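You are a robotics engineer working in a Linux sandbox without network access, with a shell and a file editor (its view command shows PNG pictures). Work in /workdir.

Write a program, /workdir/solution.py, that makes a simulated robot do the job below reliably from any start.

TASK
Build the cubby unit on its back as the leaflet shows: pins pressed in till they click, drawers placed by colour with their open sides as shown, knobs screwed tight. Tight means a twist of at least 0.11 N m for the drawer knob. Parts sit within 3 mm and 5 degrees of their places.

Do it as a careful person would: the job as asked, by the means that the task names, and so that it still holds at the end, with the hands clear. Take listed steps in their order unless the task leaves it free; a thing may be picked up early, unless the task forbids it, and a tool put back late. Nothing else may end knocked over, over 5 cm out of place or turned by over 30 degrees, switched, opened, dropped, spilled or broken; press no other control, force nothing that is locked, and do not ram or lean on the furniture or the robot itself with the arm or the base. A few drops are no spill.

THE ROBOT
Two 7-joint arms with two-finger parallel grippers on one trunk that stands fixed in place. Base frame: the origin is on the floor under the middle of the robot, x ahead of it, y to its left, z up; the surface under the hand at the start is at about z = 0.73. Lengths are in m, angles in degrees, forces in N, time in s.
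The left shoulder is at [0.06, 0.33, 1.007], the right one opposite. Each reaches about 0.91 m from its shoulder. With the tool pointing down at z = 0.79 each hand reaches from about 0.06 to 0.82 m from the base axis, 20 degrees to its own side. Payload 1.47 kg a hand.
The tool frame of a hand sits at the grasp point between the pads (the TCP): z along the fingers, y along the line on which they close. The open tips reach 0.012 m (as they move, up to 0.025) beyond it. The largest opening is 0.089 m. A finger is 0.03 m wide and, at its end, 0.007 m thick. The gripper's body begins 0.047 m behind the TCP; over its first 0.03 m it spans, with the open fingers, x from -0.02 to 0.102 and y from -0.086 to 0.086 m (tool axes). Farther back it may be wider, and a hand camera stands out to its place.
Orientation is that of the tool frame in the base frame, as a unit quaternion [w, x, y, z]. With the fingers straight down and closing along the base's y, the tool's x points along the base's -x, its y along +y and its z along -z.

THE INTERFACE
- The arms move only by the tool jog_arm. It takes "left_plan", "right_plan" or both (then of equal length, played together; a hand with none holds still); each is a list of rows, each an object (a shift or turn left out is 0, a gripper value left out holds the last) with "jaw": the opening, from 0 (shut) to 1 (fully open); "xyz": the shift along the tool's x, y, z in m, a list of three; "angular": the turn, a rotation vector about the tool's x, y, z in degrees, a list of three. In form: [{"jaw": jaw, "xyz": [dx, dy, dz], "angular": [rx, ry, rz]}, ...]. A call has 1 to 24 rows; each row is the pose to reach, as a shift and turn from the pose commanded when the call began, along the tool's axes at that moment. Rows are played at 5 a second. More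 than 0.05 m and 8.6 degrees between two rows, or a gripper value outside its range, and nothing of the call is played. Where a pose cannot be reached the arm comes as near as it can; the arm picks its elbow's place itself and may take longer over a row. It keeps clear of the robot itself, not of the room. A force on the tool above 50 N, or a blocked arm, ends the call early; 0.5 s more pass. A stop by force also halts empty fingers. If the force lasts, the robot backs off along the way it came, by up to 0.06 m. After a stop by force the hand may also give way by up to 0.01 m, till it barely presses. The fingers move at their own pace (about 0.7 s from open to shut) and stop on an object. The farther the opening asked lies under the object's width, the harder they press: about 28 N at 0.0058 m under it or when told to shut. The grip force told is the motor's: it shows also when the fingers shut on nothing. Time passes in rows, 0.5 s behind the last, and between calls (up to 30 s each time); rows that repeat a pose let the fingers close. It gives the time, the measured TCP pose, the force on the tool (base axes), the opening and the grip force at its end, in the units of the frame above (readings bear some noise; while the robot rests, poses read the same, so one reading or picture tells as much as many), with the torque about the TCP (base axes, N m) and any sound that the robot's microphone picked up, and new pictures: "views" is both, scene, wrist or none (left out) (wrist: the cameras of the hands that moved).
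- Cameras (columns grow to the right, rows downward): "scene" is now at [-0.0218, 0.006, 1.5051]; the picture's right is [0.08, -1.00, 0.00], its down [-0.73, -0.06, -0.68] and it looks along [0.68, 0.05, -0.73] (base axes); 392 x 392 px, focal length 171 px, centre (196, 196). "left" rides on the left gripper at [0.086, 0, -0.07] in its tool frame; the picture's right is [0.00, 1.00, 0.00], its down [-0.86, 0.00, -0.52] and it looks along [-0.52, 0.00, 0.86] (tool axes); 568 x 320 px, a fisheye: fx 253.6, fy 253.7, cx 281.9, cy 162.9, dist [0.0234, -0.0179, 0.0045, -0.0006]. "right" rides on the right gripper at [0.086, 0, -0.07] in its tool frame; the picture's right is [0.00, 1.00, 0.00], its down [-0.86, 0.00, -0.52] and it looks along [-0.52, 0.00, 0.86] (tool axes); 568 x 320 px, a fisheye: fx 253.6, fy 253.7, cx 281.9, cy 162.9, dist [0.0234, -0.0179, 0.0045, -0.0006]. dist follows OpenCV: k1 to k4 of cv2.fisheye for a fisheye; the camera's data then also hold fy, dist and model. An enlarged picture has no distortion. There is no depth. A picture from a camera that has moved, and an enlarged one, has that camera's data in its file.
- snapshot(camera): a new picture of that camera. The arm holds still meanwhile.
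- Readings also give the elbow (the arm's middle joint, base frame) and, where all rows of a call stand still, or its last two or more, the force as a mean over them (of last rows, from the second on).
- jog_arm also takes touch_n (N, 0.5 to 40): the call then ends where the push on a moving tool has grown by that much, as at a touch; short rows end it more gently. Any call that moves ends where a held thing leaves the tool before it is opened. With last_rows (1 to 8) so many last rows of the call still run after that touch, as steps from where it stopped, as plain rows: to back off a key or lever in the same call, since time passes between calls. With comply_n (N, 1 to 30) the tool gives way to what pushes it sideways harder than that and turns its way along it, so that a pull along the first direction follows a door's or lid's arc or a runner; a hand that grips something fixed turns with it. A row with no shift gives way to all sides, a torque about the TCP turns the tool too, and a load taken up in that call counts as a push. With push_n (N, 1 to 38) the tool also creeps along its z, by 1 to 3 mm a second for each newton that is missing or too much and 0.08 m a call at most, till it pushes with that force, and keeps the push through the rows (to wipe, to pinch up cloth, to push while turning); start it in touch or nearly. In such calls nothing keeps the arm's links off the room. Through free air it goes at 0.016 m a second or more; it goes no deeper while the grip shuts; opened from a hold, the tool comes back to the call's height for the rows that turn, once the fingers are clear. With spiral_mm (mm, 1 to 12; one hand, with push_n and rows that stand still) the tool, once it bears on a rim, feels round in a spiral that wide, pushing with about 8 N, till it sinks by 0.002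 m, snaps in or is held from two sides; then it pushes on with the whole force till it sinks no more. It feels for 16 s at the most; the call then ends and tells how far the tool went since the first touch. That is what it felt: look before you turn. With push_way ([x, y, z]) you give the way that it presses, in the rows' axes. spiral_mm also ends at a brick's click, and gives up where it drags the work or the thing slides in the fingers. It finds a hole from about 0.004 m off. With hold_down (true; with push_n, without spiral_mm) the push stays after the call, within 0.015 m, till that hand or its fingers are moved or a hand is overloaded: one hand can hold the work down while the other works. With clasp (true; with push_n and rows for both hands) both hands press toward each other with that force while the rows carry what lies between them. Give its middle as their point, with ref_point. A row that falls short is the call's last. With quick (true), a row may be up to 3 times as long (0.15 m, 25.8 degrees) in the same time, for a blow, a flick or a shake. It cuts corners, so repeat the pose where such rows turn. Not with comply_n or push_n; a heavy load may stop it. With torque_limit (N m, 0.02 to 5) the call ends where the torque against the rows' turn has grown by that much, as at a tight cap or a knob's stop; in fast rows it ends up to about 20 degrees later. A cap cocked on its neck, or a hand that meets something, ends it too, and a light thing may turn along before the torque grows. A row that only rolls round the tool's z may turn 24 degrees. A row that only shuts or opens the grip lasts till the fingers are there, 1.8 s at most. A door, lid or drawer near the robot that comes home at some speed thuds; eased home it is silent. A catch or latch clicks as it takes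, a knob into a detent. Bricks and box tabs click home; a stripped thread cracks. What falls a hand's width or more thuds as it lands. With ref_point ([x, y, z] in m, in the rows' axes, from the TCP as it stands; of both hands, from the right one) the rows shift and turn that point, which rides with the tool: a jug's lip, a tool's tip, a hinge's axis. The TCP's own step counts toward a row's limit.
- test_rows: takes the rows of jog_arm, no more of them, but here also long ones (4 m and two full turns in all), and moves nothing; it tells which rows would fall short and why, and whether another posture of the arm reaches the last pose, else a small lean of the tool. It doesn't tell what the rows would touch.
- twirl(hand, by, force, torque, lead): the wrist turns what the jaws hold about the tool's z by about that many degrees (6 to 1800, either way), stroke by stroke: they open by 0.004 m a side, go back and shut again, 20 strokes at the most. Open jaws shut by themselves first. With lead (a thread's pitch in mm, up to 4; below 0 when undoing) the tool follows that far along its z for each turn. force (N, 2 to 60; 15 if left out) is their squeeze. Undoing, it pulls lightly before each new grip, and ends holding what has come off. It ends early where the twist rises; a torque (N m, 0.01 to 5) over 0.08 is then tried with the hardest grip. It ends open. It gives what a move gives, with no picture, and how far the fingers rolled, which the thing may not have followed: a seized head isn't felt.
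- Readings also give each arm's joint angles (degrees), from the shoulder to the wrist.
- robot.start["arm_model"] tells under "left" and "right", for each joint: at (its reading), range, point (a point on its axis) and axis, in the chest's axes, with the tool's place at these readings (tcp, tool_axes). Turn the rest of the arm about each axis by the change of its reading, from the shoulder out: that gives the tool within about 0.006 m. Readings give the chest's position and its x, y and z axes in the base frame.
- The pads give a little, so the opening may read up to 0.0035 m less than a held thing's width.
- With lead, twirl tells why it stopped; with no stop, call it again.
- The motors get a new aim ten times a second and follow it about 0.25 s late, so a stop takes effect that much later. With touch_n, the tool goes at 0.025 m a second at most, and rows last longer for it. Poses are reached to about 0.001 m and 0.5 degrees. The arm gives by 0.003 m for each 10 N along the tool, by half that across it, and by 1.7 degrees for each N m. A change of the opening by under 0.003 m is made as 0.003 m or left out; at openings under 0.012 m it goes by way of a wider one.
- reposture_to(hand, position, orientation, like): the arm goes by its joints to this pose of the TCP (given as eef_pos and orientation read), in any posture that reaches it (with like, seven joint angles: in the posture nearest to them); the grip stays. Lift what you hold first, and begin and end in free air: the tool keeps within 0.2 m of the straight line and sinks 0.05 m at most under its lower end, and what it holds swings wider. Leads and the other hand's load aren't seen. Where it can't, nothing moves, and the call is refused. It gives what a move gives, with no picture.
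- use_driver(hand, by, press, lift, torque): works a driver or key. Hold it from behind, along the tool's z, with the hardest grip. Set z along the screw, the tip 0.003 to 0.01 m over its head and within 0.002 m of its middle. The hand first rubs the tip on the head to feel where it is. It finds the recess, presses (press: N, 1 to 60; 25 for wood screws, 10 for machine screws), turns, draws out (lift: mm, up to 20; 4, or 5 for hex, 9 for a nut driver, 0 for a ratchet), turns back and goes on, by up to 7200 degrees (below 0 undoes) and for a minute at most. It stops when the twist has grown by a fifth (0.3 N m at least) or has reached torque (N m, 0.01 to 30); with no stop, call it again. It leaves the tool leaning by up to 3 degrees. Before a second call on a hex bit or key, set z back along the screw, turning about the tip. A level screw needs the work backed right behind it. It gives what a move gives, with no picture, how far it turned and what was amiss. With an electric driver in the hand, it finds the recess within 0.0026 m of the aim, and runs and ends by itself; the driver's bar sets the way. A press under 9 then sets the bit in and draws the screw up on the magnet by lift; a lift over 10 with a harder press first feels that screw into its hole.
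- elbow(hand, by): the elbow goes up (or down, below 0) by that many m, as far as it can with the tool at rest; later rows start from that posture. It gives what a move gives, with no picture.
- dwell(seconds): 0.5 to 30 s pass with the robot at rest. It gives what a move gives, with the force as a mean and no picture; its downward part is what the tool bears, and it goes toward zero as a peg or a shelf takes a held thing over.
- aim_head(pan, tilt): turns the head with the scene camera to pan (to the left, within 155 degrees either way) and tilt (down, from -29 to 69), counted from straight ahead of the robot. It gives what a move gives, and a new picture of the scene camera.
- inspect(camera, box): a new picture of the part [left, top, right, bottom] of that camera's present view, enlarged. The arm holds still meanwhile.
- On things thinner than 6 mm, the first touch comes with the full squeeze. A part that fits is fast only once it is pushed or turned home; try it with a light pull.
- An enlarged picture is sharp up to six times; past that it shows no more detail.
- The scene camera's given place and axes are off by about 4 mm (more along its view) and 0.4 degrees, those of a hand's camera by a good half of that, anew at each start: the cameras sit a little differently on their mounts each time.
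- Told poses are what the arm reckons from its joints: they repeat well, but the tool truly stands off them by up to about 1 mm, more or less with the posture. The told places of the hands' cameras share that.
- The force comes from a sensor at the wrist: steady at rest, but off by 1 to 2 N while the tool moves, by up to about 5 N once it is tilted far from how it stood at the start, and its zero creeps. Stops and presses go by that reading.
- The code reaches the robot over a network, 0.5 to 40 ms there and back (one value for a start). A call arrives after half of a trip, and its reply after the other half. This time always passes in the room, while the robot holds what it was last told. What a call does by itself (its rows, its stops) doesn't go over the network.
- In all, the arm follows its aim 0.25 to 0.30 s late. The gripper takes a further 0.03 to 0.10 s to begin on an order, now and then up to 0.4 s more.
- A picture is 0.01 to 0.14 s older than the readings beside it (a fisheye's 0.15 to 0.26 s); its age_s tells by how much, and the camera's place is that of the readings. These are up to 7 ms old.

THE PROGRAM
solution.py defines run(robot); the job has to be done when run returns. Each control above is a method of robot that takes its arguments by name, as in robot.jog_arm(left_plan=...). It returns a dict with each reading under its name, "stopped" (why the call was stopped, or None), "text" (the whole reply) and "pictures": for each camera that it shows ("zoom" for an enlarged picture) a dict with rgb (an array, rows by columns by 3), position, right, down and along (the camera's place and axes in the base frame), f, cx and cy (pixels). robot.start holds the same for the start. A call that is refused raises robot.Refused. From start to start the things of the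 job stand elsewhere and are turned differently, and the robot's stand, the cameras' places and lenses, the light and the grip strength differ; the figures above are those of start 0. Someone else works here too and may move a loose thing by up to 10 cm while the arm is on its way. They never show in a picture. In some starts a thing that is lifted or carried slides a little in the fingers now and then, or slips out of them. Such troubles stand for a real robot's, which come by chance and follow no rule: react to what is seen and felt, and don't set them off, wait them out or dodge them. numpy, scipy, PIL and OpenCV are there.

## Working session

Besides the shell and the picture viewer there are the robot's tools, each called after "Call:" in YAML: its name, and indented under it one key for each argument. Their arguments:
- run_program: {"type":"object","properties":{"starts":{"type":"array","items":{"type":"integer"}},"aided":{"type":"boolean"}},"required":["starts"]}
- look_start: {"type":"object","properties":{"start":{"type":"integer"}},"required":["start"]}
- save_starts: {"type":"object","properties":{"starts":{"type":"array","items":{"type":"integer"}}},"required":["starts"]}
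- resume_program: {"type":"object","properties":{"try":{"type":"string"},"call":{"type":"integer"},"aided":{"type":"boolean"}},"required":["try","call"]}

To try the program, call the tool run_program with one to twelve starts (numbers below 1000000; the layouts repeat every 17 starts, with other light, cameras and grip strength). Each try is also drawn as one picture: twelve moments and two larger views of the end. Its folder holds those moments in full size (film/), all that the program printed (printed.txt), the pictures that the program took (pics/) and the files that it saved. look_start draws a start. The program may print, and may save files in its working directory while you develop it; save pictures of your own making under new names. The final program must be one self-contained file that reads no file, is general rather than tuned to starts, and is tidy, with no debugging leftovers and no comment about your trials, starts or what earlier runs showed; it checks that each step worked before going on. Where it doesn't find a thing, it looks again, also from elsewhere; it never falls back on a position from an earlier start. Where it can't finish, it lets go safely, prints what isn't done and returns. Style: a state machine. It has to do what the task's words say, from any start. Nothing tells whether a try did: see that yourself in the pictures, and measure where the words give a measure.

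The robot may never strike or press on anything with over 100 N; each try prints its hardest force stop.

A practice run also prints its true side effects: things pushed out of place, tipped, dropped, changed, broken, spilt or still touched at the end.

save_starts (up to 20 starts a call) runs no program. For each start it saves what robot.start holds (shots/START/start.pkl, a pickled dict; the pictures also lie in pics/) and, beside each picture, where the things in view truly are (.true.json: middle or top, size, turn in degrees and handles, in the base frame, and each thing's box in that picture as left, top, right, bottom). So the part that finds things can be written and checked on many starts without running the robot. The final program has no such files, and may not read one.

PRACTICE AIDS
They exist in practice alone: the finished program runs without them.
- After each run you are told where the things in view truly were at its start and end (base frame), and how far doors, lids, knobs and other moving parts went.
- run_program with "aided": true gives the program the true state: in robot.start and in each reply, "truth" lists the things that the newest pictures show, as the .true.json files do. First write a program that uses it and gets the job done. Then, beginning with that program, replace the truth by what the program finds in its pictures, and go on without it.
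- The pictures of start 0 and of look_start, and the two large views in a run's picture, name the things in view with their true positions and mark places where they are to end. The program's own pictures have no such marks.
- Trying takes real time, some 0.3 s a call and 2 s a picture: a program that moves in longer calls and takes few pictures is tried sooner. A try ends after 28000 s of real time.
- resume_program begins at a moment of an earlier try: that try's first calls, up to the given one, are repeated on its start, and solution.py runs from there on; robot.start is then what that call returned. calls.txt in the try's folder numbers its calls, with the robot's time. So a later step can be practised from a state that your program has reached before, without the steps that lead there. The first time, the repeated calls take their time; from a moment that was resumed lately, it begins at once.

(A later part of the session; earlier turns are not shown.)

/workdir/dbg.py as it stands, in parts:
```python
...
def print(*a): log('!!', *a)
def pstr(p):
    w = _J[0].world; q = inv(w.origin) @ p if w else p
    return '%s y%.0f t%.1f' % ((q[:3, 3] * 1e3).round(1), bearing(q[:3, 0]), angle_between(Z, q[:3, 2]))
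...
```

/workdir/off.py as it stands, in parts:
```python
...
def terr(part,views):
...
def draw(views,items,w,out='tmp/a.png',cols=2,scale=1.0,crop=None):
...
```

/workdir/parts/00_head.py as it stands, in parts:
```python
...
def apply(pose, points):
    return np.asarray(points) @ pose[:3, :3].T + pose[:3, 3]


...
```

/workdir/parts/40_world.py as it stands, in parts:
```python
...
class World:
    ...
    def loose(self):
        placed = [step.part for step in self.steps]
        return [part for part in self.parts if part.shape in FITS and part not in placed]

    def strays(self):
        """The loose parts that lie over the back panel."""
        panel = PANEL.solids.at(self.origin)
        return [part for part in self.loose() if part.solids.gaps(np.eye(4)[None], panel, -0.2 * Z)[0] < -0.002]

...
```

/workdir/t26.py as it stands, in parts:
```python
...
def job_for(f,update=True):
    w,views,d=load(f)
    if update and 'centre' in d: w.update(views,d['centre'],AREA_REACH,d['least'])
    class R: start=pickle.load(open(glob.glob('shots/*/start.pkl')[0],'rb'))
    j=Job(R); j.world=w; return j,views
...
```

```bash
cd /workdir && cat parts/30_vision.py
```

```text
# ---------------------------------------------------------------- vision

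BINS = 12
GLARE = 5.35
PALETTE = {
    # The middle and the spread of log brightness, log red / green and log green / blue.
    'wood': ((-0.6, 0.02, 0.02), (1.4, 0.11, 0.14)),
    'beech': ((-0.6, 0.08, 0.08), (1.3, 0.1, 0.14)),
    'black': ((-1.2, -0.05, -0.05), (0.9, 0.14, 0.14)),
    'mat': ((-0.5, -0.17, -0.15), (0.8, 0.09, 0.12)),
    'white': ((0.05, -0.09, -0.2), (0.5, 0.11, 0.13)),
    'brass': ((-0.7, 0.08, 0.52), (1.6, 0.14, 0.28)),
    'red': ((-0.6, 0.6, -0.13), (0.9, 0.3, 0.17)),
    'yellow': ((-0.35, 0.03, 0.62), (1.0, 0.13, 0.45)),
    'green': ((-0.5, -0.56, 0.2), (0.9, 0.25, 0.17)),
    'blue': ((-0.45, -0.42, -0.58), (0.9, 0.25, 0.22)),
}
TONES, SPREADS = np.array([PALETTE[colour] for colour in COLOURS]).transpose(1, 0, 2)
TO_TONE = np.array([[1 / 3, 1, 0], [1 / 3, -1, 1], [1 / 3, 0, -1]])


def told_pose(picture):
    pose = shift(picture['position'])
    axes = np.column_stack([picture['right'], picture['down'], picture['along']])
    pose[:3, :3] = Rotation.from_matrix(axes).as_matrix()
    return pose


class Camera:
    """A camera's correction: how it sits on its mount, and how it renders the back panel's wood."""

    def __init__(self, slack):
        self.slack = np.repeat(slack, 3)
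        self.mount = np.eye(4)
        self.wood = None

    def estimate(self, view):
        """Takes the tone of wood roughly from the brightest part of a picture of the whole kit."""
        tones = view.tones[view.free]
        self.wood = np.median(tones[tones[:, 0] > np.percentile(tones[:, 0], 85)], 0) + (-0.05, 0.08, 0.18)

    def balance(self, views, origin):
        """Takes the tone of wood from the back panel at this pose."""
        points = apply(origin, [(x, y, 0) for x in (-0.06, 0, 0.06) for y in (-0.07, 0, 0.07)])
        spots = [(view, *view.index(view.project(points))) for view in views if view.camera is self]
        if not any(free.any() for *_, free in spots):
            raise Trouble('a camera does not show the back panel')
        self.wood = np.median(np.concatenate([view.tones[row, column][free] for view, row, column, free in spots]), 0)


class View:
    """An enlarged picture, with the solids of the robot that may hide things in it."""

    def __init__(self, picture, camera, screens):
        self.camera, self.screens = camera, screens
        self.told = told_pose(picture)
        self.focal, self.centre = picture['f'], np.array([picture['cx'], picture['cy']]) - 0.5
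        self.image = np.log(cv2.GaussianBlur(picture['rgb'].astype(np.float32), (0, 0), 0.7) + 12)
        self.size = len(self.image)

    @property
    def pose(self):
        return self.told @ self.camera.mount

    @property
    def eye(self):
        return self.pose[:3, 3]

    def move(self, motion):
        self.told, self.screens = motion @ self.told, self.screens.at(motion)

    def project(self, points):
        local = apply(inv(self.pose), points)
        return local[..., :2] / np.maximum(local[..., 2:], 1e-3) * self.focal + self.centre

    def rays(self, pixels):
        flat = (pixels - self.centre) / self.focal
        return np.concatenate([flat, np.ones_like(flat[..., :1])], -1) @ self.pose[:3, :3].T

    def index(self, pixels):
        """Rows and columns of these pixels, and which of them show more than the robot."""
        column, row = np.moveaxis(np.clip(pixels + 0.5, 0, self.size - 1).astype(int), -1, 0)
        return row, column, self.free[row, column]

    def shows(self, point):
        return self.index(self.project(point))[2]

    @cached_property
    def free(self):
        cells = np.stack(np.meshgrid(*[np.arange(2, self.size, 4.0)] * 2), -1)
        hidden = self.screens.hide(self.eye, self.eye + 2 * self.rays(cells.reshape(-1, 2)), 0.0005)
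        free = ~np.kron(hidden.reshape(cells.shape[:2]), np.ones((4, 4), bool))[:self.size, :self.size]
        return ndimage.binary_erosion(free, iterations=3)

    @cached_property
    def tones(self):
        return cv2.GaussianBlur(self.image, (0, 0), 1.2) @ TO_TONE

    @cached_property
    def edges(self):
        """For each direction, how near each pixel is to a clear edge that runs that way."""
        dx, dy = (cv2.Sobel(self.image, -1, *order, scale=1 / 8) for order in ((1, 0), (0, 1)))
        cosine, sine = (cv2.GaussianBlur(part.sum(2), (0, 0), 1) for part in (dy * dy - dx * dx, -2 * dx * dy))
        strength, angle = np.hypot(cosine, sine) ** 0.5, np.arctan2(sine, cosine)
        strength = np.maximum(strength - 2 * np.median(strength), 0)
        strength /= strength + 0.03
        maps = []
        for k in range(BINS):
            near = strength * np.exp(8 * (np.cos(angle - np.float32(2 * np.pi * k / BINS)) - 1))
            for _ in range(6):
                near = np.maximum(near, 0.72 * cv2.dilate(near, None))
            maps.append(near)
        return (np.array(maps) * 255).astype(np.uint8)

    @cached_property
    def lines(self):
        """The two ends of each straight edge in the picture."""
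        finder = cv2.createLineSegmentDetector()
        channels = np.clip((self.image - 2.4) * 80, 0, 255).astype(np.uint8).transpose(2, 0, 1)
        ends = np.concatenate([np.reshape(found, (-1, 2, 2)) for found in
                               (finder.detect(channel.copy())[0] for channel in channels[::2]) if found is not None])
        length = norm(ends[:, 1] - ends[:, 0], axis=1) * self.index(ends.mean(1))[2]
        return ends[np.argsort(-length)[:min(700, (length > 12).sum())]]

    def edge_at(self, pixels, ways):
        row, column, free = self.index(pixels)
        direction = np.rint(np.arctan2(ways[..., 1], ways[..., 0]) * (BINS / np.pi)).astype(int) % BINS
        return self.edges[direction, row, column] / 255, free

    def colour_at(self, pixels, tags):
        row, column, free = self.index(pixels)
        tones = self.tones[row, column]
        off = (tones - self.camera.wood - TONES[tags]) / SPREADS[tags]
        glint = (tones[..., 0] > GLARE) & (tags == COLOURS.index('brass'))
        return np.maximum(1 / (1 + (off * off).sum(-1) ** 2 / 4), 0.7 * glint), free

    def facing(self, marks, eyes):
        """Which marks face each of the eyes; these are given in the marks' frame."""
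        least = np.where(marks.tag < 0, 0, 0.3) * norm(eyes - marks.point[:1].sum(0), axis=-1, keepdims=True)
        first, second = (eyes @ normal.T - (marks.point * normal).sum(1) > least
                         for normal in (marks.first, marks.second))
        return np.where(marks.tag == Marks.OUTLINE, first ^ second, first | second)

    def seen(self, marks, solids):
        """The edge marks in sight, each moved to where its eased edge shows."""
        marks = marks[(marks.tag < 0) & self.facing(marks, self.eye)]
        marks = marks[self.shows(marks.point)]
        if len(marks):
            marks = marks[~solids.hide(self.eye, marks.point)]
        sight, corner = marks.point - self.eye, marks.first + marks.second
        grazing = unit(np.cross(sight, marks.way))
        grazing *= np.sign((grazing * corner).sum(1, keepdims=True))
        on_outline = (sight * marks.first).sum(1) * (sight * marks.second).sum(1) < 0
        bulge = np.where(on_outline[:, None], grazing, unit(corner))
        return marks.point + marks.radius[:, None] * (bulge - corner), marks.way, on_outline

    def offsets(self, points, ways, reach):
        """How far the picture's edges lie from the points: the normals, the distances and their weights."""
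        sight = points - self.eye
        normals = unit(np.cross(sight, ways))
        pixels = self.project(points)
        across, along = ((self.project(points + 1e-4 * way) - pixels) * 1e4 for way in (normals, ways))
        reach = np.maximum(reach, 1.5 / norm(across, axis=1))[:, None]
        steps = np.linspace(-1.5, 1.5, 31) * reach
        spots = pixels[:, None] + steps[..., None] * across[:, None]

        def sample(aside):
            where = (spots + aside[:, None]).astype(np.float32)
            return cv2.remap(self.image, where, None, cv2.INTER_LINEAR, borderMode=cv2.BORDER_REPLICATE)

        slope = norm(sum(sample(k * unit(along) + 0.7 * unit(across)) - sample(k * unit(along) - 0.7 * unit(across))
                         for k in (-1.5, 0, 1.5)), axis=2) / 4.2
        peaks = (slope[:, 1:-1] >= slope[:, :-2]) & (slope[:, 1:-1] >= slope[:, 2:])
        best = (peaks * slope[:, 1:-1] * np.exp(-(steps / reach)[:, 1:-1] ** 2)).argmax(1) + 1
        rows = np.arange(len(points))
        before, top, after = (slope[rows, best + k] for k in (-1, 0, 1))
        finer = np.clip((before - after) / np.minimum(2 * (before - 2 * top + after), -1e-9), -1, 1)
        weights = (top ** 2 / (top ** 2 + 0.04 ** 2) * norm(np.cross(unit(sight), ways), axis=1)
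                   / (1 + (norm(sight, axis=1) / self.focal / 0.0007) ** 2))
        return normals, steps[rows, best] + finer * 0.1 * reach[:, 0], weights


def likeness(marks, poses, views, solids=None, trust=0.0):
    """How well the pictures show the marks at each pose, from 0 to 1.

    It tends to the trust where few marks are in sight, and with trust it bears with colours that a sheen has paled.
    """
    is_edge = marks.tag < 0
    edge_marks, colour_marks = marks[is_edge], marks[~is_edge]
    totals = np.zeros((4, len(poses)))
    for view in views:
        to_camera = inv(view.pose) @ poses
        turned, offset = to_camera[:, :3, :3].transpose(0, 2, 1), to_camera[:, None, :3, 3]
        eyes = -(offset @ to_camera[:, :3, :3])[:, 0]
        for k, some in ((0, edge_marks), (2, colour_marks)):
            shown = view.facing(some, eyes)
            local = (some.point @ turned + offset)[shown]
            flat = local[:, :2] / np.maximum(local[:, 2:], 1e-3)
            which, mark = np.nonzero(shown)
            if k == 0:
                ways = (some.way @ turned)[shown]
                value, free = view.edge_at(flat * view.focal + view.centre, ways[:, :2] - flat * ways[:, 2:])
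            else:
                value, free = view.colour_at(flat * view.focal + view.centre, some.tag[mark])
            if solids is not None and len(local):
                free &= ~solids.hide(view.eye, apply(view.pose, local))
            totals[k:k + 2] += [np.bincount(which, weights, len(poses)) for weights in (value * free, free)]
    edge, colour = ((totals[k] + share * trust) / (totals[k + 1] + share + 1e-9)
                    for k, share in ((0, 0.04 * len(edge_marks)), (2, 0.02 * len(colour_marks))))
    return edge * (colour + (1 - colour) * trust / 2) if len(edge_marks) else colour


def distinct(poses, count):
    """The first so many of the poses that are not much like an earlier one."""
    chosen = poses[:1]
    for pose in poses[1:]:
        if len(chosen) < count and apart(pose, chosen, 0.03).min() > 0.008:
            chosen = np.concatenate([chosen, [pose]])
    return chosen


def jittered(shape, poses, slack, count, axes):
    """Each pose, and so many random steps from it of about the slack, in the given axes or round its middle."""
    random = np.random.default_rng(round(1e6 * slack[0]))
    steps = random.normal(size=(count, 6)) * slack * (random.random((count, 6)) < 0.7)
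    motions = np.array([np.eye(4)] + [shift(step[:3]) @ turn(step[3:]) for step in steps])
    pivots = np.array([shift(apply(pose, shape.middle)) if axes is None else axes for pose in poses])[:, None]
    return pivots @ motions @ inv(pivots) @ poses[:, None]


def climb(shape, poses, views, slack, axes=None, keep=16):
    """The best of the poses, each improved by ever smaller random steps."""
    for marks, count in ((shape.sketch[shape.sketch.tag >= 0], 10000), (shape.sketch, 1500), (shape.sample, 600)):
        scores = [likeness(marks, poses[k:k + 500], views) for k in range(0, len(poses), 500)]
        poses = poses[np.argsort(-np.concatenate(scores))[:count]]
    poses = distinct(poses, keep)
    for scale in (1, 0.7, 0.5, 0.35, 0.2):
        trials = jittered(shape, poses, slack * scale, 24, axes)
        scores = likeness(shape.sample, trials.reshape(-1, 4, 4), views).reshape(len(poses), -1)
        poses = trials[np.arange(len(poses)), scores.argmax(1)]
    scores = scores.max(1)
    return distinct(poses[np.argsort(-scores)[:np.sum(scores >= 0.45 * scores.max())]], keep)


def refine(shape, pose, views, solids, slack, axes=None, cameras=(), reaches=(0.003, 0.002, 0.0013, 0.001)):
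    """Fits the shape's edges to the pictures; the listed cameras are corrected along with it."""
    axes = shift(apply(pose, shape.middle)) if axes is None else axes
    stiffness = np.diag(np.concatenate([slack, *(camera.slack for camera in cameras)]) ** -2.0)
    state = np.concatenate([np.zeros(6), *([*camera.mount[:3, 3], *rotvec(camera.mount)] for camera in cameras)])

    def rates(points, normals, origin):
        return np.hstack([normals @ origin[:3, :3],
                          np.radians(np.cross(points - origin[:3, 3], normals)) @ origin[:3, :3]])

    for reach in reaches:
        now, found = moved(pose, state[:6], axes), []
        for view in views:
            points, ways, on_outline = view.seen(shape.marks.at(now), solids + shape.solids.at(now))
            if len(points):
                normals, offsets, weights = view.offsets(points, ways, reach)
                rows = [rates(points, normals, axes)]
                rows += [-rates(points, normals, view.pose) * (view.camera is camera) for camera in cameras]
                found.append((np.hstack(rows), offsets, weights * (0.5 + 0.5 * on_outline)))
        if not found:
            break
        rows, offsets, weights = map(np.concatenate, zip(*found))
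        step = np.zeros_like(state)
        for width in (1, 0.6, 0.35):
            weighted = rows.T * weights / (1 + ((offsets - rows @ step) / (width * reach)) ** 2) / 0.001 ** 2
            step = np.linalg.solve(weighted @ rows + stiffness, weighted @ offsets - stiffness @ state)
        state = state + step
        for k, camera in enumerate(cameras, 1):
            camera.mount = moved(np.eye(4), state[6 * k:6 * k + 6], np.eye(4))
    return moved(pose, state[:6], axes)


def straight_edges(views, low, high):
    """The straight edges in a box of space that the views agree on, as pairs of ends."""
    found = []
    for a, b in itertools.combinations(views, 2):
        rays = a.rays(a.lines), b.rays(b.lines)
        normal_a, normal_b = (unit(np.cross(ends[:, 0], ends[:, 1])) for ends in rays)
        depth = (normal_b @ (b.eye - a.eye)) / (rays[0] @ normal_b.T + 1e-12)
        middle = a.eye + np.einsum('ikj,ikx->ijx', depth, rays[0]) / 2
        i, j = np.nonzero(((middle > low) & (middle < high)).all(2) & (abs(normal_a @ normal_b.T) < 0.98))
        ends_a = a.eye + depth[i, :, j, None] * rays[0][i]
        ends_b = b.eye + rays[1][j] * ((normal_a[i] @ (a.eye - b.eye))[:, None]
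                                       / (rays[1][j] * normal_a[i, None]).sum(2))[..., None]
        way = unit(ends_a[:, 1] - ends_a[:, 0])
        span_a, span_b = (np.sort(((ends - ends_a[:, :1]) * way[:, None]).sum(2)) for ends in (ends_a, ends_b))
        span = np.column_stack([np.maximum(span_a, span_b)[:, 0], np.minimum(span_a, span_b)[:, 1]])
        good = np.diff(span)[:, 0] > np.maximum(0.011, 0.4 * np.maximum(np.diff(span_a), np.diff(span_b))[:, 0])
        found.append((ends_a[:, :1] + span[..., None] * way[:, None])[good])
    ends = np.concatenate(found)
    points = ends[:, :1] + np.linspace(0.1, 0.9, 7)[:, None] * (ends[:, 1:] - ends[:, :1])
    support = 0
    for view in views:
        pixels = view.project(points)
        value, free = view.edge_at(pixels, pixels[:, -1:] - pixels[:, :1])
        support += (free * np.maximum(value - 0.3, -0.1)).mean(1)
    ends = ends[np.argsort(-support * norm(ends[:, 1] - ends[:, 0], axis=1) ** 0.3)]
    cells = np.rint(np.hstack([ends.mean(1) / 0.005, np.diff(ends, axis=1)[:, 0] ** 2 / 0.0005]))
    return ends[np.sort(np.unique(cells, axis=0, return_index=True)[1])[:700]]


def box_guesses(shape, ends):
    """Poses at which a corner of the shape's body lies where two edges meet squarely, or where a level one ends."""
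    tops = ends[:150][abs(ends[:150, 1, 2] - ends[:150, 0, 2]) < 0.003].reshape(-1, 1, 3)
    ends = np.concatenate([ends, tops - [0 * Z, 0.021 * Z]])
    way = unit(ends[:, 1] - ends[:, 0])
    i, j = np.nonzero(np.triu(abs(way @ way.T) < 0.1))
    between = ends[j, 0] - ends[i, 0]
    meet = abs((between * np.cross(way[i], way[j])).sum(1)) < 0.003
    i, j, between = i[meet], j[meet], between[meet]
    corner = ends[i, 0] + way[i] * ((between * way[i]).sum(1) - (between * way[j]).sum(1)
                                    * (way[i] * way[j]).sum(1))[:, None]
    legs, spans = [], []
    for k in (i, j):
        span = ((ends[k] - corner[:, None]) * way[k, None]).sum(2)
        sign = np.sign(span.sum(1, keepdims=True))
        legs.append(way[k] * sign)
        spans.append(np.sort(span * sign))
    third = unit(np.cross(*legs))
    axes = np.stack([legs[0], np.cross(third, legs[0]), third], 2)
    poses = []
    for order in map(list, itertools.permutations(range(3))):
        size = shape.size[order]
        fits = np.all([(span[:, 0] > -0.004) & (span[:, 0] < 0.3 * length) & (span[:, 1] > 0.25 * length)
                       & (span[:, 1] < length + 0.005) for span, length in zip(spans, size)], 0)
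        for side, flip_x, flip_z in itertools.product((-1, 1), (1, -1)[:3 - len(shape.symmetry)], (-1, 1)):
            own = axes[fits][:, :, np.argsort(order)]
            x, z = flip_x * own[:, :, 0], flip_z * own[:, :, 2]
            pose = np.tile(np.eye(4), (len(own), 1, 1))
            pose[:, :3] = np.stack([x, np.cross(z, x), z, corner[fits] + axes[fits] @ (size * [1, 1, side] / 2)
                                    + z * shape.size[2] / 2], 2)
            poses.append(pose)
    return np.concatenate(poses)


def round_guesses(shape, views, low, high):
    """Poses at which the shape's head lies where the views show a round spot of its colour."""
    grid = np.stack(np.meshgrid(*map(np.arange, low, high, [0.004] * 3), indexing='ij'), -1)
    points, tag = grid.reshape(-1, 3), shape.sample.tag[-1]
    colours = [view.colour_at(view.project(points), tag) for view in views]
    count = sum(free for _, free in colours)
    likely = np.nonzero((sum(value * free for value, free in colours) > 0.45 * count) & (count > 1))[0]
    ring, score = np.array([turn(Z, degrees)[:2, 0] for degrees in range(0, 360, 30)]), np.zeros(len(points))
    for view, (colour, _) in zip(views, colours):
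        radius = 0.53 * shape.size[0] * view.focal / norm(points[likely] - view.eye, axis=1)
        value, free = view.edge_at(view.project(points[likely])[:, None] + radius[:, None, None] * ring,
                                   ring[:, ::-1] * [-1, 1])
        score[likely] += (value * free).mean(1) * colour[likely] / (count[likely] + 1)
    score *= score == ndimage.maximum_filter(score.reshape(grid.shape[:3]), 5).ravel()
    leans = [turn(Z, heading) @ turn(Y, lean) for lean, step in ((0, 360), (45, 45), (90, 30), (135, 90), (180, 360))
             for heading in range(0, 360, step)]
    return np.array([shift(points[k]) @ lean @ shift(-shape.middle) for k in np.argsort(-score)[:40] for lean in leans])


def anyhow(shape):
    """The slack of a pose that is free in every way."""
    return np.repeat([0.003, 0.25 / max(shape.size)], 3)


def sliding(shape):
    """The slack of a pose that rests on a level."""
    return anyhow(shape) * [1, 1, 0.01, 0.002, 0.002, 1]


def match(shape, pose, views, solids, trust=0.0):
    return likeness(shape.marks, pose[None], views, solids + shape.solids.at(pose), trust)[0]


def locate(shape, pose, views, solids, slack, axes=None):
    """A pose corrected as far as the pictures call for it, and how well it then shows."""
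    starts = (pose, *climb(shape, jittered(shape, pose[None], slack, 400, axes)[0], views, slack / 3, axes, keep=2))
    poses = np.array([pose, *(refine(shape, start, views, solids, slack / 3, axes) for start in starts)])
    scores = np.array([match(shape, other, views, solids, trust=0.65) for other in poses])
    best = (scores - np.minimum(12 * apart(poses, pose), 0.12) - 0.03 * (apart(poses, pose) == 0)).argmax()
    return poses[best], scores[best]


def levelled(shape, pose, levels):
    """The pose squarely at rest on one of the levels that there are at its middle, if it nearly is so."""
    axis = 2 if shape.is_round else abs(pose[2, :3]).argmax()
    up, middle = pose[:3, axis] * np.sign(pose[2, axis]), shift(apply(pose, shape.middle))
    if angle_between(up, Z) > (25 if shape.is_round else 10):
        return None
    pose = moved(pose, [0, 0, 0, *unit(np.cross(up, Z)) * angle_between(up, Z)], middle)
    rise = min(levels(middle[:3, 3]) - shape.solids.at(pose).bottom(), key=abs)
    return raised(pose, rise) if abs(rise) < 0.006 else None


def openness(pose, views, solids):
    """How much the pictures speak for a drawer's open side being as in this pose.

    Inner corners show all along an open side, and it is dark under the front; a shadow comes up from the foot.
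    """
    evidence = 0
    for view in views:
        aside, facing, _ = unit(apply(pose, (0, -0.025, -0.04)) - view.eye) @ pose[:3, :3]
        half = 0.021 - 0.002 * abs(aside) / max(facing, 0.18)
        points = apply(pose, [(x, -0.0255, z) for z in np.linspace(-0.017, -0.068, 18)
                              for x in np.linspace(-half, half, 27)])
        row, column, free = view.index(view.project(points))
        in_sight = (free & ~solids.hide(view.eye, points, 0.001)).reshape(18, -1).all(1)
        lines = view.image[row, column, 0].reshape(18, -1)[in_sight]
        if len(lines) > 7:
            contrast = np.exp(np.log(abs(lines[:, 2:] - lines[:, :-2]).max(1) + 0.01).mean())
            gloom = np.percentile(lines, 90) - np.percentile(lines[:len(lines) // 3 + 1], 15) + 0.03
            verdict = np.interp(contrast * gloom, [0.03, 0.06, 0.13], [-1, 0, 1])
            evidence += np.interp(facing, [0.18, 0.3], [0, 1.5]) * verdict
    return evidence


def settle(shape, pose, views, solids, levels):
    """Yields a rough pose made exact, freely and at rest on a level, each time with its merit and its slack."""
    pose = refine(shape, pose, views, solids, anyhow(shape))
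    yield 0.88 * match(shape, pose, views, solids) + 0.02 * pose[2, 2], pose, anyhow(shape) / 3
    pose = levelled(shape, pose, levels)
    if pose is not None:
        pose = refine(shape, pose, views, solids, sliding(shape))
        yield match(shape, pose, views, solids) + 0.02 * pose[2, 2], pose, sliding(shape)


def guesses(shapes, views, low, high):
    """Yields the shapes that may be in a box of space, each with a rough pose."""
    ends = None
    for shape in shapes:
        if shape.is_round:
            poses = round_guesses(shape, views, low, high)
        else:
            ends = straight_edges(views, low, high) if ends is None else ends
            poses = box_guesses(shape, ends)
        middles = (poses @ [*shape.middle, 1])[:, :3]
        poses = poses[middles[:, 2] - abs(poses[:, 2, :3]) @ shape.size / 2 > low[2] - 0.006]
        if len(poses):
            for pose in climb(shape, poses, views, anyhow(shape), keep=40 if shape.is_round else 16):
                yield from ((shape, pose @ flip) for flip in (np.eye(4), *shape.flips))
```

```bash
cd /workdir && cat parts/35_eyes.py parts/40_world.py; cat t43.py; cat t26.py
```

```text
class Eyes:
    """Takes enlarged pictures with the three cameras."""

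    def __init__(self, rig):
        self.rig = rig
        self.lenses = dict(rig.readings['pictures'])
        self.cameras = {'scene': Camera((0.005, 0.5)), 'left': Camera((0.002, 0.3)), 'right': Camera((0.002, 0.3))}
        self.seats = {arm.side: inv(arm.pose) @ told_pose(self.lenses[arm.side]) for arm in rig.arms}

    def picture(self, arm, point, radius):
        """A picture of the space round a point, from this arm's hand or else from the head."""
        name = arm.side if arm else 'scene'
        lens = self.lenses[name]
        local = apply(inv(arm.pose @ self.seats[name] if arm else told_pose(lens)), point)
        off_axis, angle = np.arctan2(norm(local[:2]), local[2]), np.arctan(radius / norm(local))
        pixel = (lens['cx'], lens['cy']) + lens['f'] * unit(local[:2]) * (off_axis if arm else np.tan(off_axis))
        size = np.array(lens['rgb'].shape[1::-1])
        half = int(np.clip(lens['f'] * angle, size[0] / 12 + 1, 145))
        left, top = np.clip(pixel - half, 0, size - 2 * half).astype(int).tolist()
        reply = self.rig.call('inspect', camera=name, box=[left, top, left + 2 * half, top + 2 * half])
        screens = sum(fingers(arm.opening).at(arm.pose) if other is arm else other.solids for other in self.rig.arms)
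        return View(reply['pictures']['zoom'], self.cameras[name], screens)

    def turn_head(self, pan):
        self.lenses['scene'] = self.rig.call('aim_head', pan=pan, tilt=50)['pictures']['scene']


def viewpoint(point, azimuth, slant, distance):
    """The tool's pose from which its camera sees the point above the fingers."""
    tool = turn(Z, azimuth + 180) @ turn(Y, 22 - slant) @ FINGERS_DOWN
    eye = point + distance * (turn(Z, azimuth) @ turn(Y, slant))[:3, 2]
    return shift(eye - tool[:3, :3] @ CAMERA) @ tool


# ---------------------------------------------------------------- what is where

# How a part goes in: the heights over its place at which it first meets the unit, at which it is surely
# on its way and from which it may be let go, the force that counts as a touch, and the hand's greatest lean.
Fit = namedtuple('Fit', 'entry engaged rises force lean')
FITS = {SIDE: Fit(0.008, 0.0055, (0,), 12, 50), SHELF: Fit(0.07, 0.012, (0,), 12, 50),
        DIVIDER: Fit(0.078, 0.0055, (0,), 10, 50), PIN: Fit(0.036, 0.026, (0.014,), 7, 62),
        KNOB: Fit(0.009, 0.0078, (0,), 4, 1),
        **{shape: Fit(0.07, 0.03, (0.002, 0.008, 0.014, 0.022), 8, 35) for shape in DRAWERS.values()}}
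UNIT_SLACK = np.array([0.004, 0.004, 0.00003, 0.01, 0.01, 0.5])
VIEW_SLACK = np.array([0.004, 0.004, 0.002, 0.3, 0.3, 0.5])
CELLS = [(-0.032, -0.2 / 3), (0.032, -0.2 / 3), (0.032, 0), (0.032, 0.2 / 3)]
MAT = Solids.of((-0.23, 0.138, -0.45, 0.45, -0.1, MAT_LEVEL))
GROUND = MAT + Solids.of((-0.6, 0.6, -0.9, 0.9, -0.1, TABLE_LEVEL))
FURNITURE = GROUND + Solids.of((-0.099, 0.099, -0.05, 0.05, MAT_LEVEL, -0.002),
                               (-0.04, 0.04, -0.136, 0.136, MAT_LEVEL, -0.002))


class Part:
    """A thing that was found, with its pose and the ways in which that pose may be off."""

    def __init__(self, shape, pose, slack):
        self.shape, self.pose, self.slack = shape, pose, slack
        self.lead, self.votes = 0, np.zeros(4)

    @property
    def solids(self):
        return self.shape.solids.at(self.pose)

    @property
    def middle(self):
        return apply(self.pose, self.shape.middle)

    def orient(self, views, solids, may_flip=True):
        """Settles what the outline leaves open: which end is up, a drawer's open side, or a round part's spin.

        What earlier pictures told counts half.
        """
        for flip in self.shape.flips if may_flip else ():
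            poses = self.pose, refine(self.shape, self.pose @ flip, views, solids, self.slack / 3)
            kept, flipped = (likeness(self.shape.clues, pose[None], views, solids + self.shape.solids.at(pose),
                                      trust=0.4 * (not self.shape.is_round))[0] for pose in poses)
            self.lead = kept - flipped + self.lead / 2
            if self.lead < (-0.08 if self.shape.is_round else -0.15):
                self.pose, self.lead = poses[1], -self.lead
        if self.shape.is_round:
            tilted = abs(self.pose[2, 2]) < 0.999
            self.pose = frame(self.pose[:3, 3], np.cross(Z, self.pose[:3, 2]) if tilted else Y, self.pose[:3, 2])
        elif self.shape in DRAWERS.values():
            turned = [self.pose @ turn(Z, 90 * k) for k in range(4)]
            votes = np.array([openness(pose, views, solids) for pose in turned])
            if votes.any():
                votes += [4 * match(self.shape, pose, views, solids) for pose in turned] + self.votes / 2
                self.pose, self.votes = turned[votes.argmax()], np.roll(votes - votes.max(), -votes.argmax())


class Step:
    """One place on the unit, or on the part of an earlier step, and the part that has been put there."""

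    def __init__(self, shape, place, on=None):
        self.shape, self.fit, self.place, self.on = shape, FITS[shape], place, on
        self.part, self.goes = None, 0
        self.tried = self.fast = self.stumped = False

    @property
    def target(self):
        if self.on is None or self.on.part is None:
            return self.place
        seats = apply(self.on.part.pose, self.on.shape.seats)
        return shift(*seats[norm(seats - self.place[:3, 3], axis=1).argmin(), :2], self.place[2, 3])

    def rise(self, part):
        """How high a part stands over this place; infinite if it is not lined up with it."""
        offset = inv(self.target) @ part.pose
        skew = (angle_between(offset[:3, 2], Z) / 2 if self.shape.is_round
                else min(norm(rotvec(offset @ symmetry)) for symmetry in self.shape.symmetry))
        lined_up = part.shape is self.shape and norm(offset[:2, 3]) < (0.007 if self.fast else 0.0035) and skew < 4.5
        return abs(offset[2, 3]) if lined_up else np.inf

    @property
    def done(self):
        return self.part is not None and self.fast and self.rise(self.part) < 0.0028


def leaflet_steps(origin, colours):
    """The leaflet's steps in their order, for a back panel at this pose and these colours of the cells."""
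    def place(x, y, z, degrees=0):
        return origin @ shift(x, y, z) @ turn(Z, degrees)

    sides = [Step(SIDE, place(0, y, HEIGHT)) for y in (-0.1, 0.1)]
    shelves = {x: Step(SHELF, place(x, 0, HEIGHT, 90)) for x in (0.064, 0, -0.064)}
    pins = [Step(PIN, place(x, y, HEIGHT + 0.012), shelves[x]) for x in (0.064, -0.064) for y in (0.1, -0.1)]
    dividers = [Step(DIVIDER, place(x, y / 3, HEIGHT)) for x, y in ((0.032, -0.1), (0.032, 0.1), (-0.032, -0.1))]
    drawers = [Step(DRAWERS[colour], place(*cell, 0.08, -90)) for colour, cell in zip(colours, CELLS)]
    knobs = [Step(KNOB, place(*cell, 0.08 + KNOB_LENGTH), on) for cell, on in zip(CELLS, drawers)]
    return [*sides, *shelves.values(), *pins, *dividers, *drawers, *knobs]


class World:
    """What is known of the table: the unit's frame, the fixtures, the parts and the steps."""

    def __init__(self, origin):
        self.origin, self.props = origin, []
        self.colours, self.parts, self.steps = [], [], []

    def levels(self, point):
        """The heights on which a thing may rest that has its middle at this point."""
        local = apply(inv(self.origin), point)
        if (abs(local) < PANEL.size / 2)[:2].all():
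            return self.origin[2, 3] + np.array([-TENON, 0, HEIGHT])
        off_mat = (abs(local - MAT.centre) - MAT.half)[0, :2].max()
        return self.origin[2, 3] + np.array([TABLE_LEVEL, MAT_LEVEL])[[off_mat > -0.006, off_mat < 0.006]]

    def solids(self, *without):
        return sum([(FURNITURE + PANEL.solids).at(self.origin), *self.props,
                    *(part.solids for part in self.parts if part not in without)])

    def obstacles(self, *without):
        """The solids, and while things are missing, the layer over the table in which they may be."""
        unknown = [Solids.of((-0.3, 0.3, -0.6, 0.6, 0, 0.085)).at(self.origin)] * bool(self.missing())
        return sum([self.solids(*without), *unknown])

    def settled(self):
        return [step.part for step in self.steps if step.done]

    def loose(self):
        placed = [step.part for step in self.steps]
        return [part for part in self.parts if part.shape in FITS and part not in placed]

    def strays(self):
        """The loose parts that lie over the back panel."""
        panel = PANEL.solids.at(self.origin)
        return [part for part in self.loose() if part.solids.gaps(np.eye(4)[None], panel, -0.2 * Z)[0] < -0.002]

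    def neighbours(self, parts):
        """The other loose parts that are close to these."""
        return [other for other in self.loose() if other not in parts
                and any(other.solids.gaps(np.eye(4)[None], part.solids, horizon=0.03)[0] < 0.02 for part in parts)]

    def free_spots(self, part, count=3):
        """Spots on the mat with room for a part, the handiest first."""
        grid = np.array([self.origin @ shift(x, y, MAT_LEVEL) for x in np.arange(-0.18, 0.1, 0.02)
                         for y in np.arange(-0.4, 0.41, 0.02)])
        radius = max(part.shape.size) / 2 if max(part.shape.size) < 0.1 else 0.05
        room = Solids.rod(radius, 0.05, 0.2).gaps(grid, self.solids(part)[len(GROUND):], -0.048 * Z, horizon=0.05)
        order = np.argsort(norm(grid[:, :2, 3] - (0.45, 0), axis=1) - 6 * room)
        spots = []
        for spot in grid[order][room[order] > 0.008]:
            if len(spots) < count and all(apart(spot, other) > 0.12 for other in spots):
                spots.append(spot)
        return spots

    def missing(self):
        """The shapes of which fewer are known than there must be."""
        wanted = Counter([PIN_BLOCK, *(step.shape for step in self.steps)])
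        return wanted - Counter(part.shape for part in self.parts)

    def forget(self, part):
        self.parts = [other for other in self.parts if other is not part]
        self.sort_out()

    def sort_out(self):
        """Finds which part stands in the place of each step."""
        for step in self.steps:
            step.part = next((part for part in self.parts if step.rise(part) < step.fit.engaged), None)

    def add_racks(self):
        """Each board that stands on the mat is flanked by the two blocks of its rack."""
        for part in self.parts:
            if part.shape.size[1] == BOARD and part.pose[2, 2] > 0.99:
                foot = part.solids.bottom() - part.pose[2, 3]
                self.props.append(Solids.of(*((-0.015, 0.015, side * 0.0065, side * 0.0185, foot, foot + 0.02)
                                              for side in (-1, 1))).at(part.pose))

    def confirm(self, part, views, axes=None, least=0.3):
        """Corrects a part's pose as far as the pictures call for it; false if they do not show it there."""
        solids, may_flip = self.solids(part), part not in self.settled()
        for flip in (np.eye(4), *part.shape.flips * may_flip):
            pose, score = locate(part.shape, part.pose @ flip, views, solids, part.slack, axes)
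            if score >= least:
                part.pose = pose
                part.orient(views, solids, may_flip)
                return True
        return False

    def align(self, views):
        """Takes the unit to stand where the first picture shows it, and brings the other pictures in line."""
        placed = self.settled()
        boards = [(PANEL, np.eye(4))] + [(part.shape, inv(self.origin) @ part.pose) for part in placed
                                         if not part.shape.is_round]
        whole = Shape('unit', PANEL.size, sum(shape.body.at(pose) for shape, pose in boards),
                      sum(shape.marks.at(pose) for shape, pose in boards))
        others = sum([GROUND.at(self.origin), *(part.solids for part in self.parts if part not in placed)])
        motion = locate(whole, self.origin, views[:1], others, UNIT_SLACK)[0] @ inv(self.origin)
        self.origin = motion @ self.origin
        for step in self.steps:
            step.place = motion @ step.place
        for part in placed:
            part.pose = motion @ part.pose
        for view in views[1:]:
            seen = locate(whole, self.origin, [view], others, VIEW_SLACK)[0]
            view.move(self.origin @ inv(seen))

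    def update(self, views, centre, reach, least):
        """Checks the parts round a point against the pictures, and finds those that are missing.

        Parts that are fast in their places are doubted only once no missing one may hide them.
        """
        settled, doubt = self.settled(), 0 if self.missing() else 0.27
        for part in [part for part in self.parts if norm((part.middle - centre)[:2]) < reach]:
            stays = part in settled and match(part.shape, part.pose, views, self.solids(part), trust=0.65) >= doubt
            if not stays and not self.confirm(part, views):
                self.forget(part)
        known, low = len(self.parts), np.array([*centre[:2] - reach, self.origin[2, 3] + TABLE_LEVEL])
        rough = list(guesses(self.missing(), views, low, low + [2 * reach, 2 * reach, 0.17]))
        for is_round in (False, True):
            for step in self.steps:
                if step.tried and step.part is None and step.shape.is_round == is_round:
                    self.consider(Part(step.shape, step.target, sliding(step.shape) / 3), views,
                                  least * (0.8 if is_round else 1.2))
            solids = self.solids()
            found = [(merit, Part(shape, exact, slack)) for shape, pose in rough
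                     if shape.is_round == is_round
                     and self.overlap(shape, pose, self.parts) < (0.007 if is_round else 0.01)
                     and match(shape, pose, views, solids) > 0.6 * least
                     for merit, exact, slack in settle(shape, pose, views, solids, self.levels)]
            for _, part in sorted(found, key=lambda guess: -guess[0]):
                self.consider(part, views, least)
        for part in self.parts[known:]:
            part.orient(views, self.solids(part))
        self.sort_out()
        if settled and not doubt and not self.missing():
            self.update(views, centre, reach, least)

    def overlap(self, shape, pose, parts=()):
        """How deep a shape would lie in the ground, in the back panel or in these parts."""
        bodies = sum([PANEL.body.at(self.origin), *(part.shape.body.at(part.pose) for part in parts)])
        return -min(shape.body.at(pose).gap(bodies), shape.solids.at(pose).gap(GROUND.at(self.origin)))

    def consider(self, part, views, least):
        """Takes a guess for a missing part if it rests on something, shows well and has room.

        One that shows very well may overlap other parts more, as those that it leans on may have given way.
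        """
        shape, pose, solids = part.shape, part.pose, self.solids()
        if shape in self.missing() and part.solids.gap(solids) < 0.004 and self.overlap(shape, pose) < 0.005:
            score = match(shape, pose, views, solids)
            if (score > least and sum(view.shows(part.middle) for view in views) > 1
                    and self.overlap(shape, pose, self.parts) < np.interp(score, [0.4, 0.5], [0.004, 0.009])):
                self.parts.append(part)
from t26 import *
import inspect
j,views=job_for('runs/%s.pkl'%sys.argv[1]); w=j.world; arms=j.rig.arms
step=next(s for s in w.steps if not s.done)
part=(w.strays() or [p for p in w.loose() if p.shape is step.shape])[0]
s=open('parts/45_plan.py').read(); s=s[s.index('def pushes'):s.index('class Routes')]
s=s.replace("            continue\n","            print(round(bearing(way)),distance,'part blocked',off_table); continue\n")
s=s.replace("        if costs[a, k] < np.inf:","        print(round(bearing(way)),distance,'room',(room>.0005).sum(),'best %.1f'%(room.max()*1e3),'reach',np.isfinite([np.maximum(arm.approach(starts), arm.approach(ends)) for arm in arms]).any(0).sum(),costs[a,k].round(1))\n        if costs[a, k] < np.inf:")
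exec(s); list(pushes(arms,w,part))
# replay choose on a dump (state after the update)
from off import *
class FakeRig: pass
def job_for(f,update=True):
    w,views,d=load(f)
    if update and 'centre' in d: w.update(views,d['centre'],AREA_REACH,d['least'])
    class R: start=pickle.load(open(glob.glob('shots/*/start.pkl')[0],'rb'))
    j=Job(R); j.world=w; return j,views
if __name__=='__main__':
  for f in sys.argv[1:]:
    j,views=job_for('runs/%s.pkl'%f); w=j.world; t=time.time()
    try: s=j.choose()
    except Trouble as e: print(f,'TROUBLE',e); continue
    if s is not State.PICK: print(f,s); continue
    a,part,g=j.hold; tool=part.pose@g; leg=j.routes.legs[j.rig.arms.index(a)][j.nearest_grasp()]
    print(f,w.steps.index(j.step),part.shape.name,a.side,pstr(w,part.pose),'lean %.0f'%angle_between(-Z,tool[:3,2]),'g',g[:3,3]*1e3,'w%.0f'%(j.width*1e3),leg.kind.name,pstr(w,leg.goal),'%.1f'%leg.cost,'%.1fs'%(time.time()-t))
```

```bash
cd /workdir && ls runs/041_start109 | head -50; python t43.py 041_start109/u119; cat off.py
```

```text
a032.pkl
a034.pkl
a037.pkl
a039.pkl
a055.pkl
a057.pkl
a059.pkl
a062.pkl
a064.pkl
a076.pkl
a078.pkl
a081.pkl
a083.pkl
a086.pkl
a088.pkl
a091.pkl
a093.pkl
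c031.pkl
c032.pkl
c034.pkl
c036.pkl
c037.pkl
c039.pkl
c041.pkl
c054.pkl
c055.pkl
c057.pkl
c059.pkl
c061.pkl
c062.pkl
c064.pkl
c066.pkl
c075.pkl
c076.pkl
c078.pkl
c080.pkl
c081.pkl
c083.pkl
c085.pkl
c086.pkl
c088.pkl
c090.pkl
c091.pkl
c093.pkl
c095.pkl
c116.pkl
c117.pkl
calls.txt
film
film.png
44 0.03 part blocked False
44 0.06 part blocked False
44 0.1 part blocked False
89 0.03 room 6 best 6.0 reach 120 4.8
89 0.06 room 0 best -1.5 reach 120 inf
89 0.1 room 0 best -1.5 reach 120 inf
134 0.03 part blocked False
134 0.06 part blocked False
134 0.1 part blocked False
179 0.03 part blocked False
179 0.06 part blocked False
179 0.1 part blocked True
-136 0.03 room 0 best -2.1 reach 120 inf
-136 0.06 part blocked False
-136 0.1 part blocked False
-91 0.03 room 0 best -1.5 reach 120 inf
-91 0.06 room 0 best -1.5 reach 120 inf
-91 0.1 room 0 best -1.5 reach 120 inf
-46 0.03 part blocked False
-46 0.06 part blocked False
-46 0.1 part blocked False
-1 0.03 part blocked False
-1 0.06 part blocked False
-1 0.1 part blocked False
# offline loader for debug dumps
import pickle, glob, sys, time, os
src=''.join(open(f).read() for f in sorted(glob.glob('/workdir/parts/*.py')))
exec(compile(src,'parts','exec'))
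np.set_printoptions(suppress=True, linewidth=220, precision=1, legacy='1.25')
SH={s.name:s for s in [PANEL,SIDE,SHELF,DIVIDER,PIN,KNOB,PIN_BLOCK,*DRAWERS.values()]}
def load(path):
    d=pickle.load(open(path,'rb')); folder=os.path.dirname(path)
    w=World(d['origin']); w.props=[Solids(*c) for c in d['props']]; w.colours=d['colours']
    w.parts=[Part(SH[n],p,s) for n,p,s in d['parts']]
    w.steps=leaflet_steps(w.origin,w.colours)
    for s,(k,f) in zip(w.steps,d['steps']): s.part=None if k is None else w.parts[k]; s.fast=f
    cams={}
    for k,(m,wood) in d['cams'].items():
        cams[k]=Camera((.002,.3)); cams[k].mount=m; cams[k].wood=wood
    views=[getview(folder,n,cams) for n in d['views']]
    d['cams']=cams
    return w,views,d
def getview(folder,n,cams):
    p,name,scr,truth=pickle.load(open('%s/v%03d.pkl'%(folder,n),'rb'))
    p['rgb']=cv2.imdecode(p['rgb'],1)
    v=View(p,cams[name],Solids(*scr)); v.rgb=p['rgb']; v.truth=truth; v.n=n; v.name=name
    return v
def pstr(w,p):
    q=inv(w.origin)@p
    return '%s y%.0f t%.1f'%((q[:3,3]*1e3).round(1),bearing(q[:3,0]),angle_between(Z,q[:3,2]))
def terr(part,views):
    T=[t for v in views for t in (v.truth or [])]
    lo,hi=part.solids.bounds(); c=(lo.min(0)+hi.max(0))/2
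    key=part.shape.name.split()[-1] if part.shape not in DRAWERS.values() else part.shape.name
    key={'panel':'side','board':'shelf'}.get(key,key)
    T=[t for t in T if key in t['name'] and (key!='knob' or 'small' not in t['name']) and norm(c-t['centre'])<.03]
    if not T: return None,''
    t=min(T,key=lambda t:norm(c-t['centre']))
    return norm(c-t['centre'])*1e3,'ERR%s ty%s tt%s'%(((c-t['centre'])*1e3).round(1),t['yaw'],t['tilt'])
def draw(views,items,w,out='tmp/a.png',cols=2,scale=1.0,crop=None):
    from tools import montage
    L=[]
    for v in views:
        S=2; im=cv2.resize(v.rgb[...,::-1].copy(),None,fx=S,fy=S,interpolation=cv2.INTER_CUBIC)
        for k,(shape,pose) in enumerate(items):
            pts,_,_=v.seen(shape.marks.at(pose),shape.solids.at(pose))
            for u in v.project(pts): cv2.circle(im,tuple(((u+.5)*S).astype(int).tolist()),1,[(0,0,255),(0,255,0),(255,0,0),(255,0,255),(0,255,255)][k%5],-1)
        if crop is not None:
            u=((v.project(crop[0])+.5)*S).astype(int); h=int(crop[1]*v.focal/norm(crop[0]-v.eye)*S)
            im=cv2.copyMakeBorder(im,2000,2000,2000,2000,cv2.BORDER_CONSTANT)[u[1]+2000-h:u[1]+2000+h,u[0]+2000-h:u[0]+2000+h]
        L.append(cv2.resize(im,(int(640*scale),)*2,interpolation=cv2.INTER_AREA))
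    montage(L,out,cols,1.0)
```

```bash
cd /workdir && grep -v "^ *$" runs/041_start109/printed.txt | cut -c1-220 | tail -70
```

```text
done 8 troubles 18
```

```bash
cd /workdir && cat > t45.py <<'E'
from t26 import *
j,views=job_for('runs/%s.pkl'%sys.argv[1]); w=j.world
for p in w.loose(): print(p.shape.name,pstr(w,p.pose),terr(p,views)[1], (inv(w.origin)@p.pose)[:3,2].round(2))
step=next(s for s in w.steps if not s.done)
part=(w.strays() or [p for p in w.loose() if p.shape is step.shape])[0]
for s in w.props: print(apply(inv(w.origin),s.centre)*1e3, s.half*1e3)
draw(views,[(part.shape,part.pose)],w,cols=2,scale=.7,crop=(part.middle,.08))
E
python t45.py 041_start109/u119; python t45.py 041_start109/u127 | grep pin; python t43.py 041_start109/u127
```

```text
yellow drawer [ -11.5 -306.3   67.9] y-95 t0.0 ERR[-0.6  0.   0.4] ty-95.0 tt0 [ 0. -0.  1.]
green drawer [ -11.5 -216.3   68. ] y-82 t0.0 ERR[-0.8  0.   0.5] ty-82.0 tt0 [0. 0. 1.]
knob [ -66.6 -154.    10. ] y-0 t0.0 ERR[ 0.   0.2 -0. ] ty-12.0 tt0 [ 0. -0.  1.]
knob [ -96.3 -308.1    9.9] y-0 t0.0  [ 0. -0.  1.]
knob [ -75.  -237.2    9.9] y-0 t0.0 ERR[-0.3 -0.  -0.1] ty56.0 tt0 [ 0. -0.  1.]
knob [ -74.4 -408.1    9.9] y-0 t0.0  [ 0. -0.  1.]
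blue drawer [  95.9 -199.4   67.9] y82 t0.0 ERR[-0.4  0.1  0.4] ty82.0 tt0 [ 0. -0.  1.]
red drawer [ 114.7 -327.    67.9] y19 t0.0 ERR[-0.4  0.5  0.4] ty20.0 tt0 [ 0. -0.  1.]
divider [-161.    93.7   66. ] y90 t0.0 ERR[-0.8 -0.3 -0.1] ty0.0 tt0 [0. 0. 1.]
divider [-160.6   -1.    66. ] y90 t0.0 ERR[-0.2  0.1 -0.1] ty0.0 tt0 [ 0. -0.  1.]
divider [-159.7  179.6   66. ] y90 t0.0 ERR[-0.5  0.7 -0. ] ty0.0 tt0 [ 0. -0.  1.]
locking pin [-109.4  -80.7   -0.7] y44 t79.5 ERR[1.9 1.9 3.4] ty162.0 tt82 [0.7 0.7 0.2]
[[320.8  53.9  70.4]] [[148.5 212.   75.5]]
[[102.7 298.6  -2.1]
 [ 77.7 298.6  -2.1]] [[15.  6. 10.]
 [15.  6. 10.]]
[[ 42.5 298.8  -2.1]
 [ 17.5 298.8  -2.1]] [[15.  6. 10.]
 [15.  6. 10.]]
[[-17.5 298.9  -2.1]
 [-42.5 298.9  -2.1]] [[15.  6. 10.]
 [15.  6. 10.]]
[[-138.2  268.8   -2. ]
 [-163.2  268.8   -2. ]] [[15.  6. 10.]
 [15.  6. 10.]]
[[ -77.8  268.7   -2. ]
 [-102.8  268.7   -2. ]] [[15.  6. 10.]
 [15.  6. 10.]]
[[-148.3   94.1   -2. ]
 [-173.3   93.9   -2. ]] [[15.  6. 10.]
 [15.  6. 10.]]
[[-148.2   -1.1   -2. ]
 [-173.2   -1.2   -2. ]] [[15.  6. 10.]
 [15.  6. 10.]]
[[-148.3  -96.2   -2. ]
 [-173.3  -96.2   -2. ]] [[15.  6. 10.]
 [15.  6. 10.]]
locking pin [-111.8  -42.5   -0.3] y58 t79.4 ERR[1.3 1.  3.7] ty-177.0 tt82 [0.5 0.8 0.2]
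58 0.03 part blocked False
58 0.06 part blocked False
58 0.1 part blocked False
103 0.03 room 0 best -1.1 reach 120 inf
103 0.06 part blocked False
103 0.1 part blocked False
148 0.03 room 0 best -3.0 reach 120 inf
148 0.06 part blocked False
148 0.1 part blocked True
-167 0.03 part blocked False
-167 0.06 part blocked False
-167 0.1 part blocked True
-122 0.03 part blocked False
-122 0.06 part blocked False
-122 0.1 part blocked False
-77 0.03 room 0 best -1.1 reach 120 inf
-77 0.06 room 0 best -1.1 reach 120 inf
-77 0.1 part blocked False
-32 0.03 part blocked False
-32 0.06 part blocked False
-32 0.1 part blocked False
13 0.03 part blocked False
13 0.06 part blocked False
13 0.1 part blocked False
```

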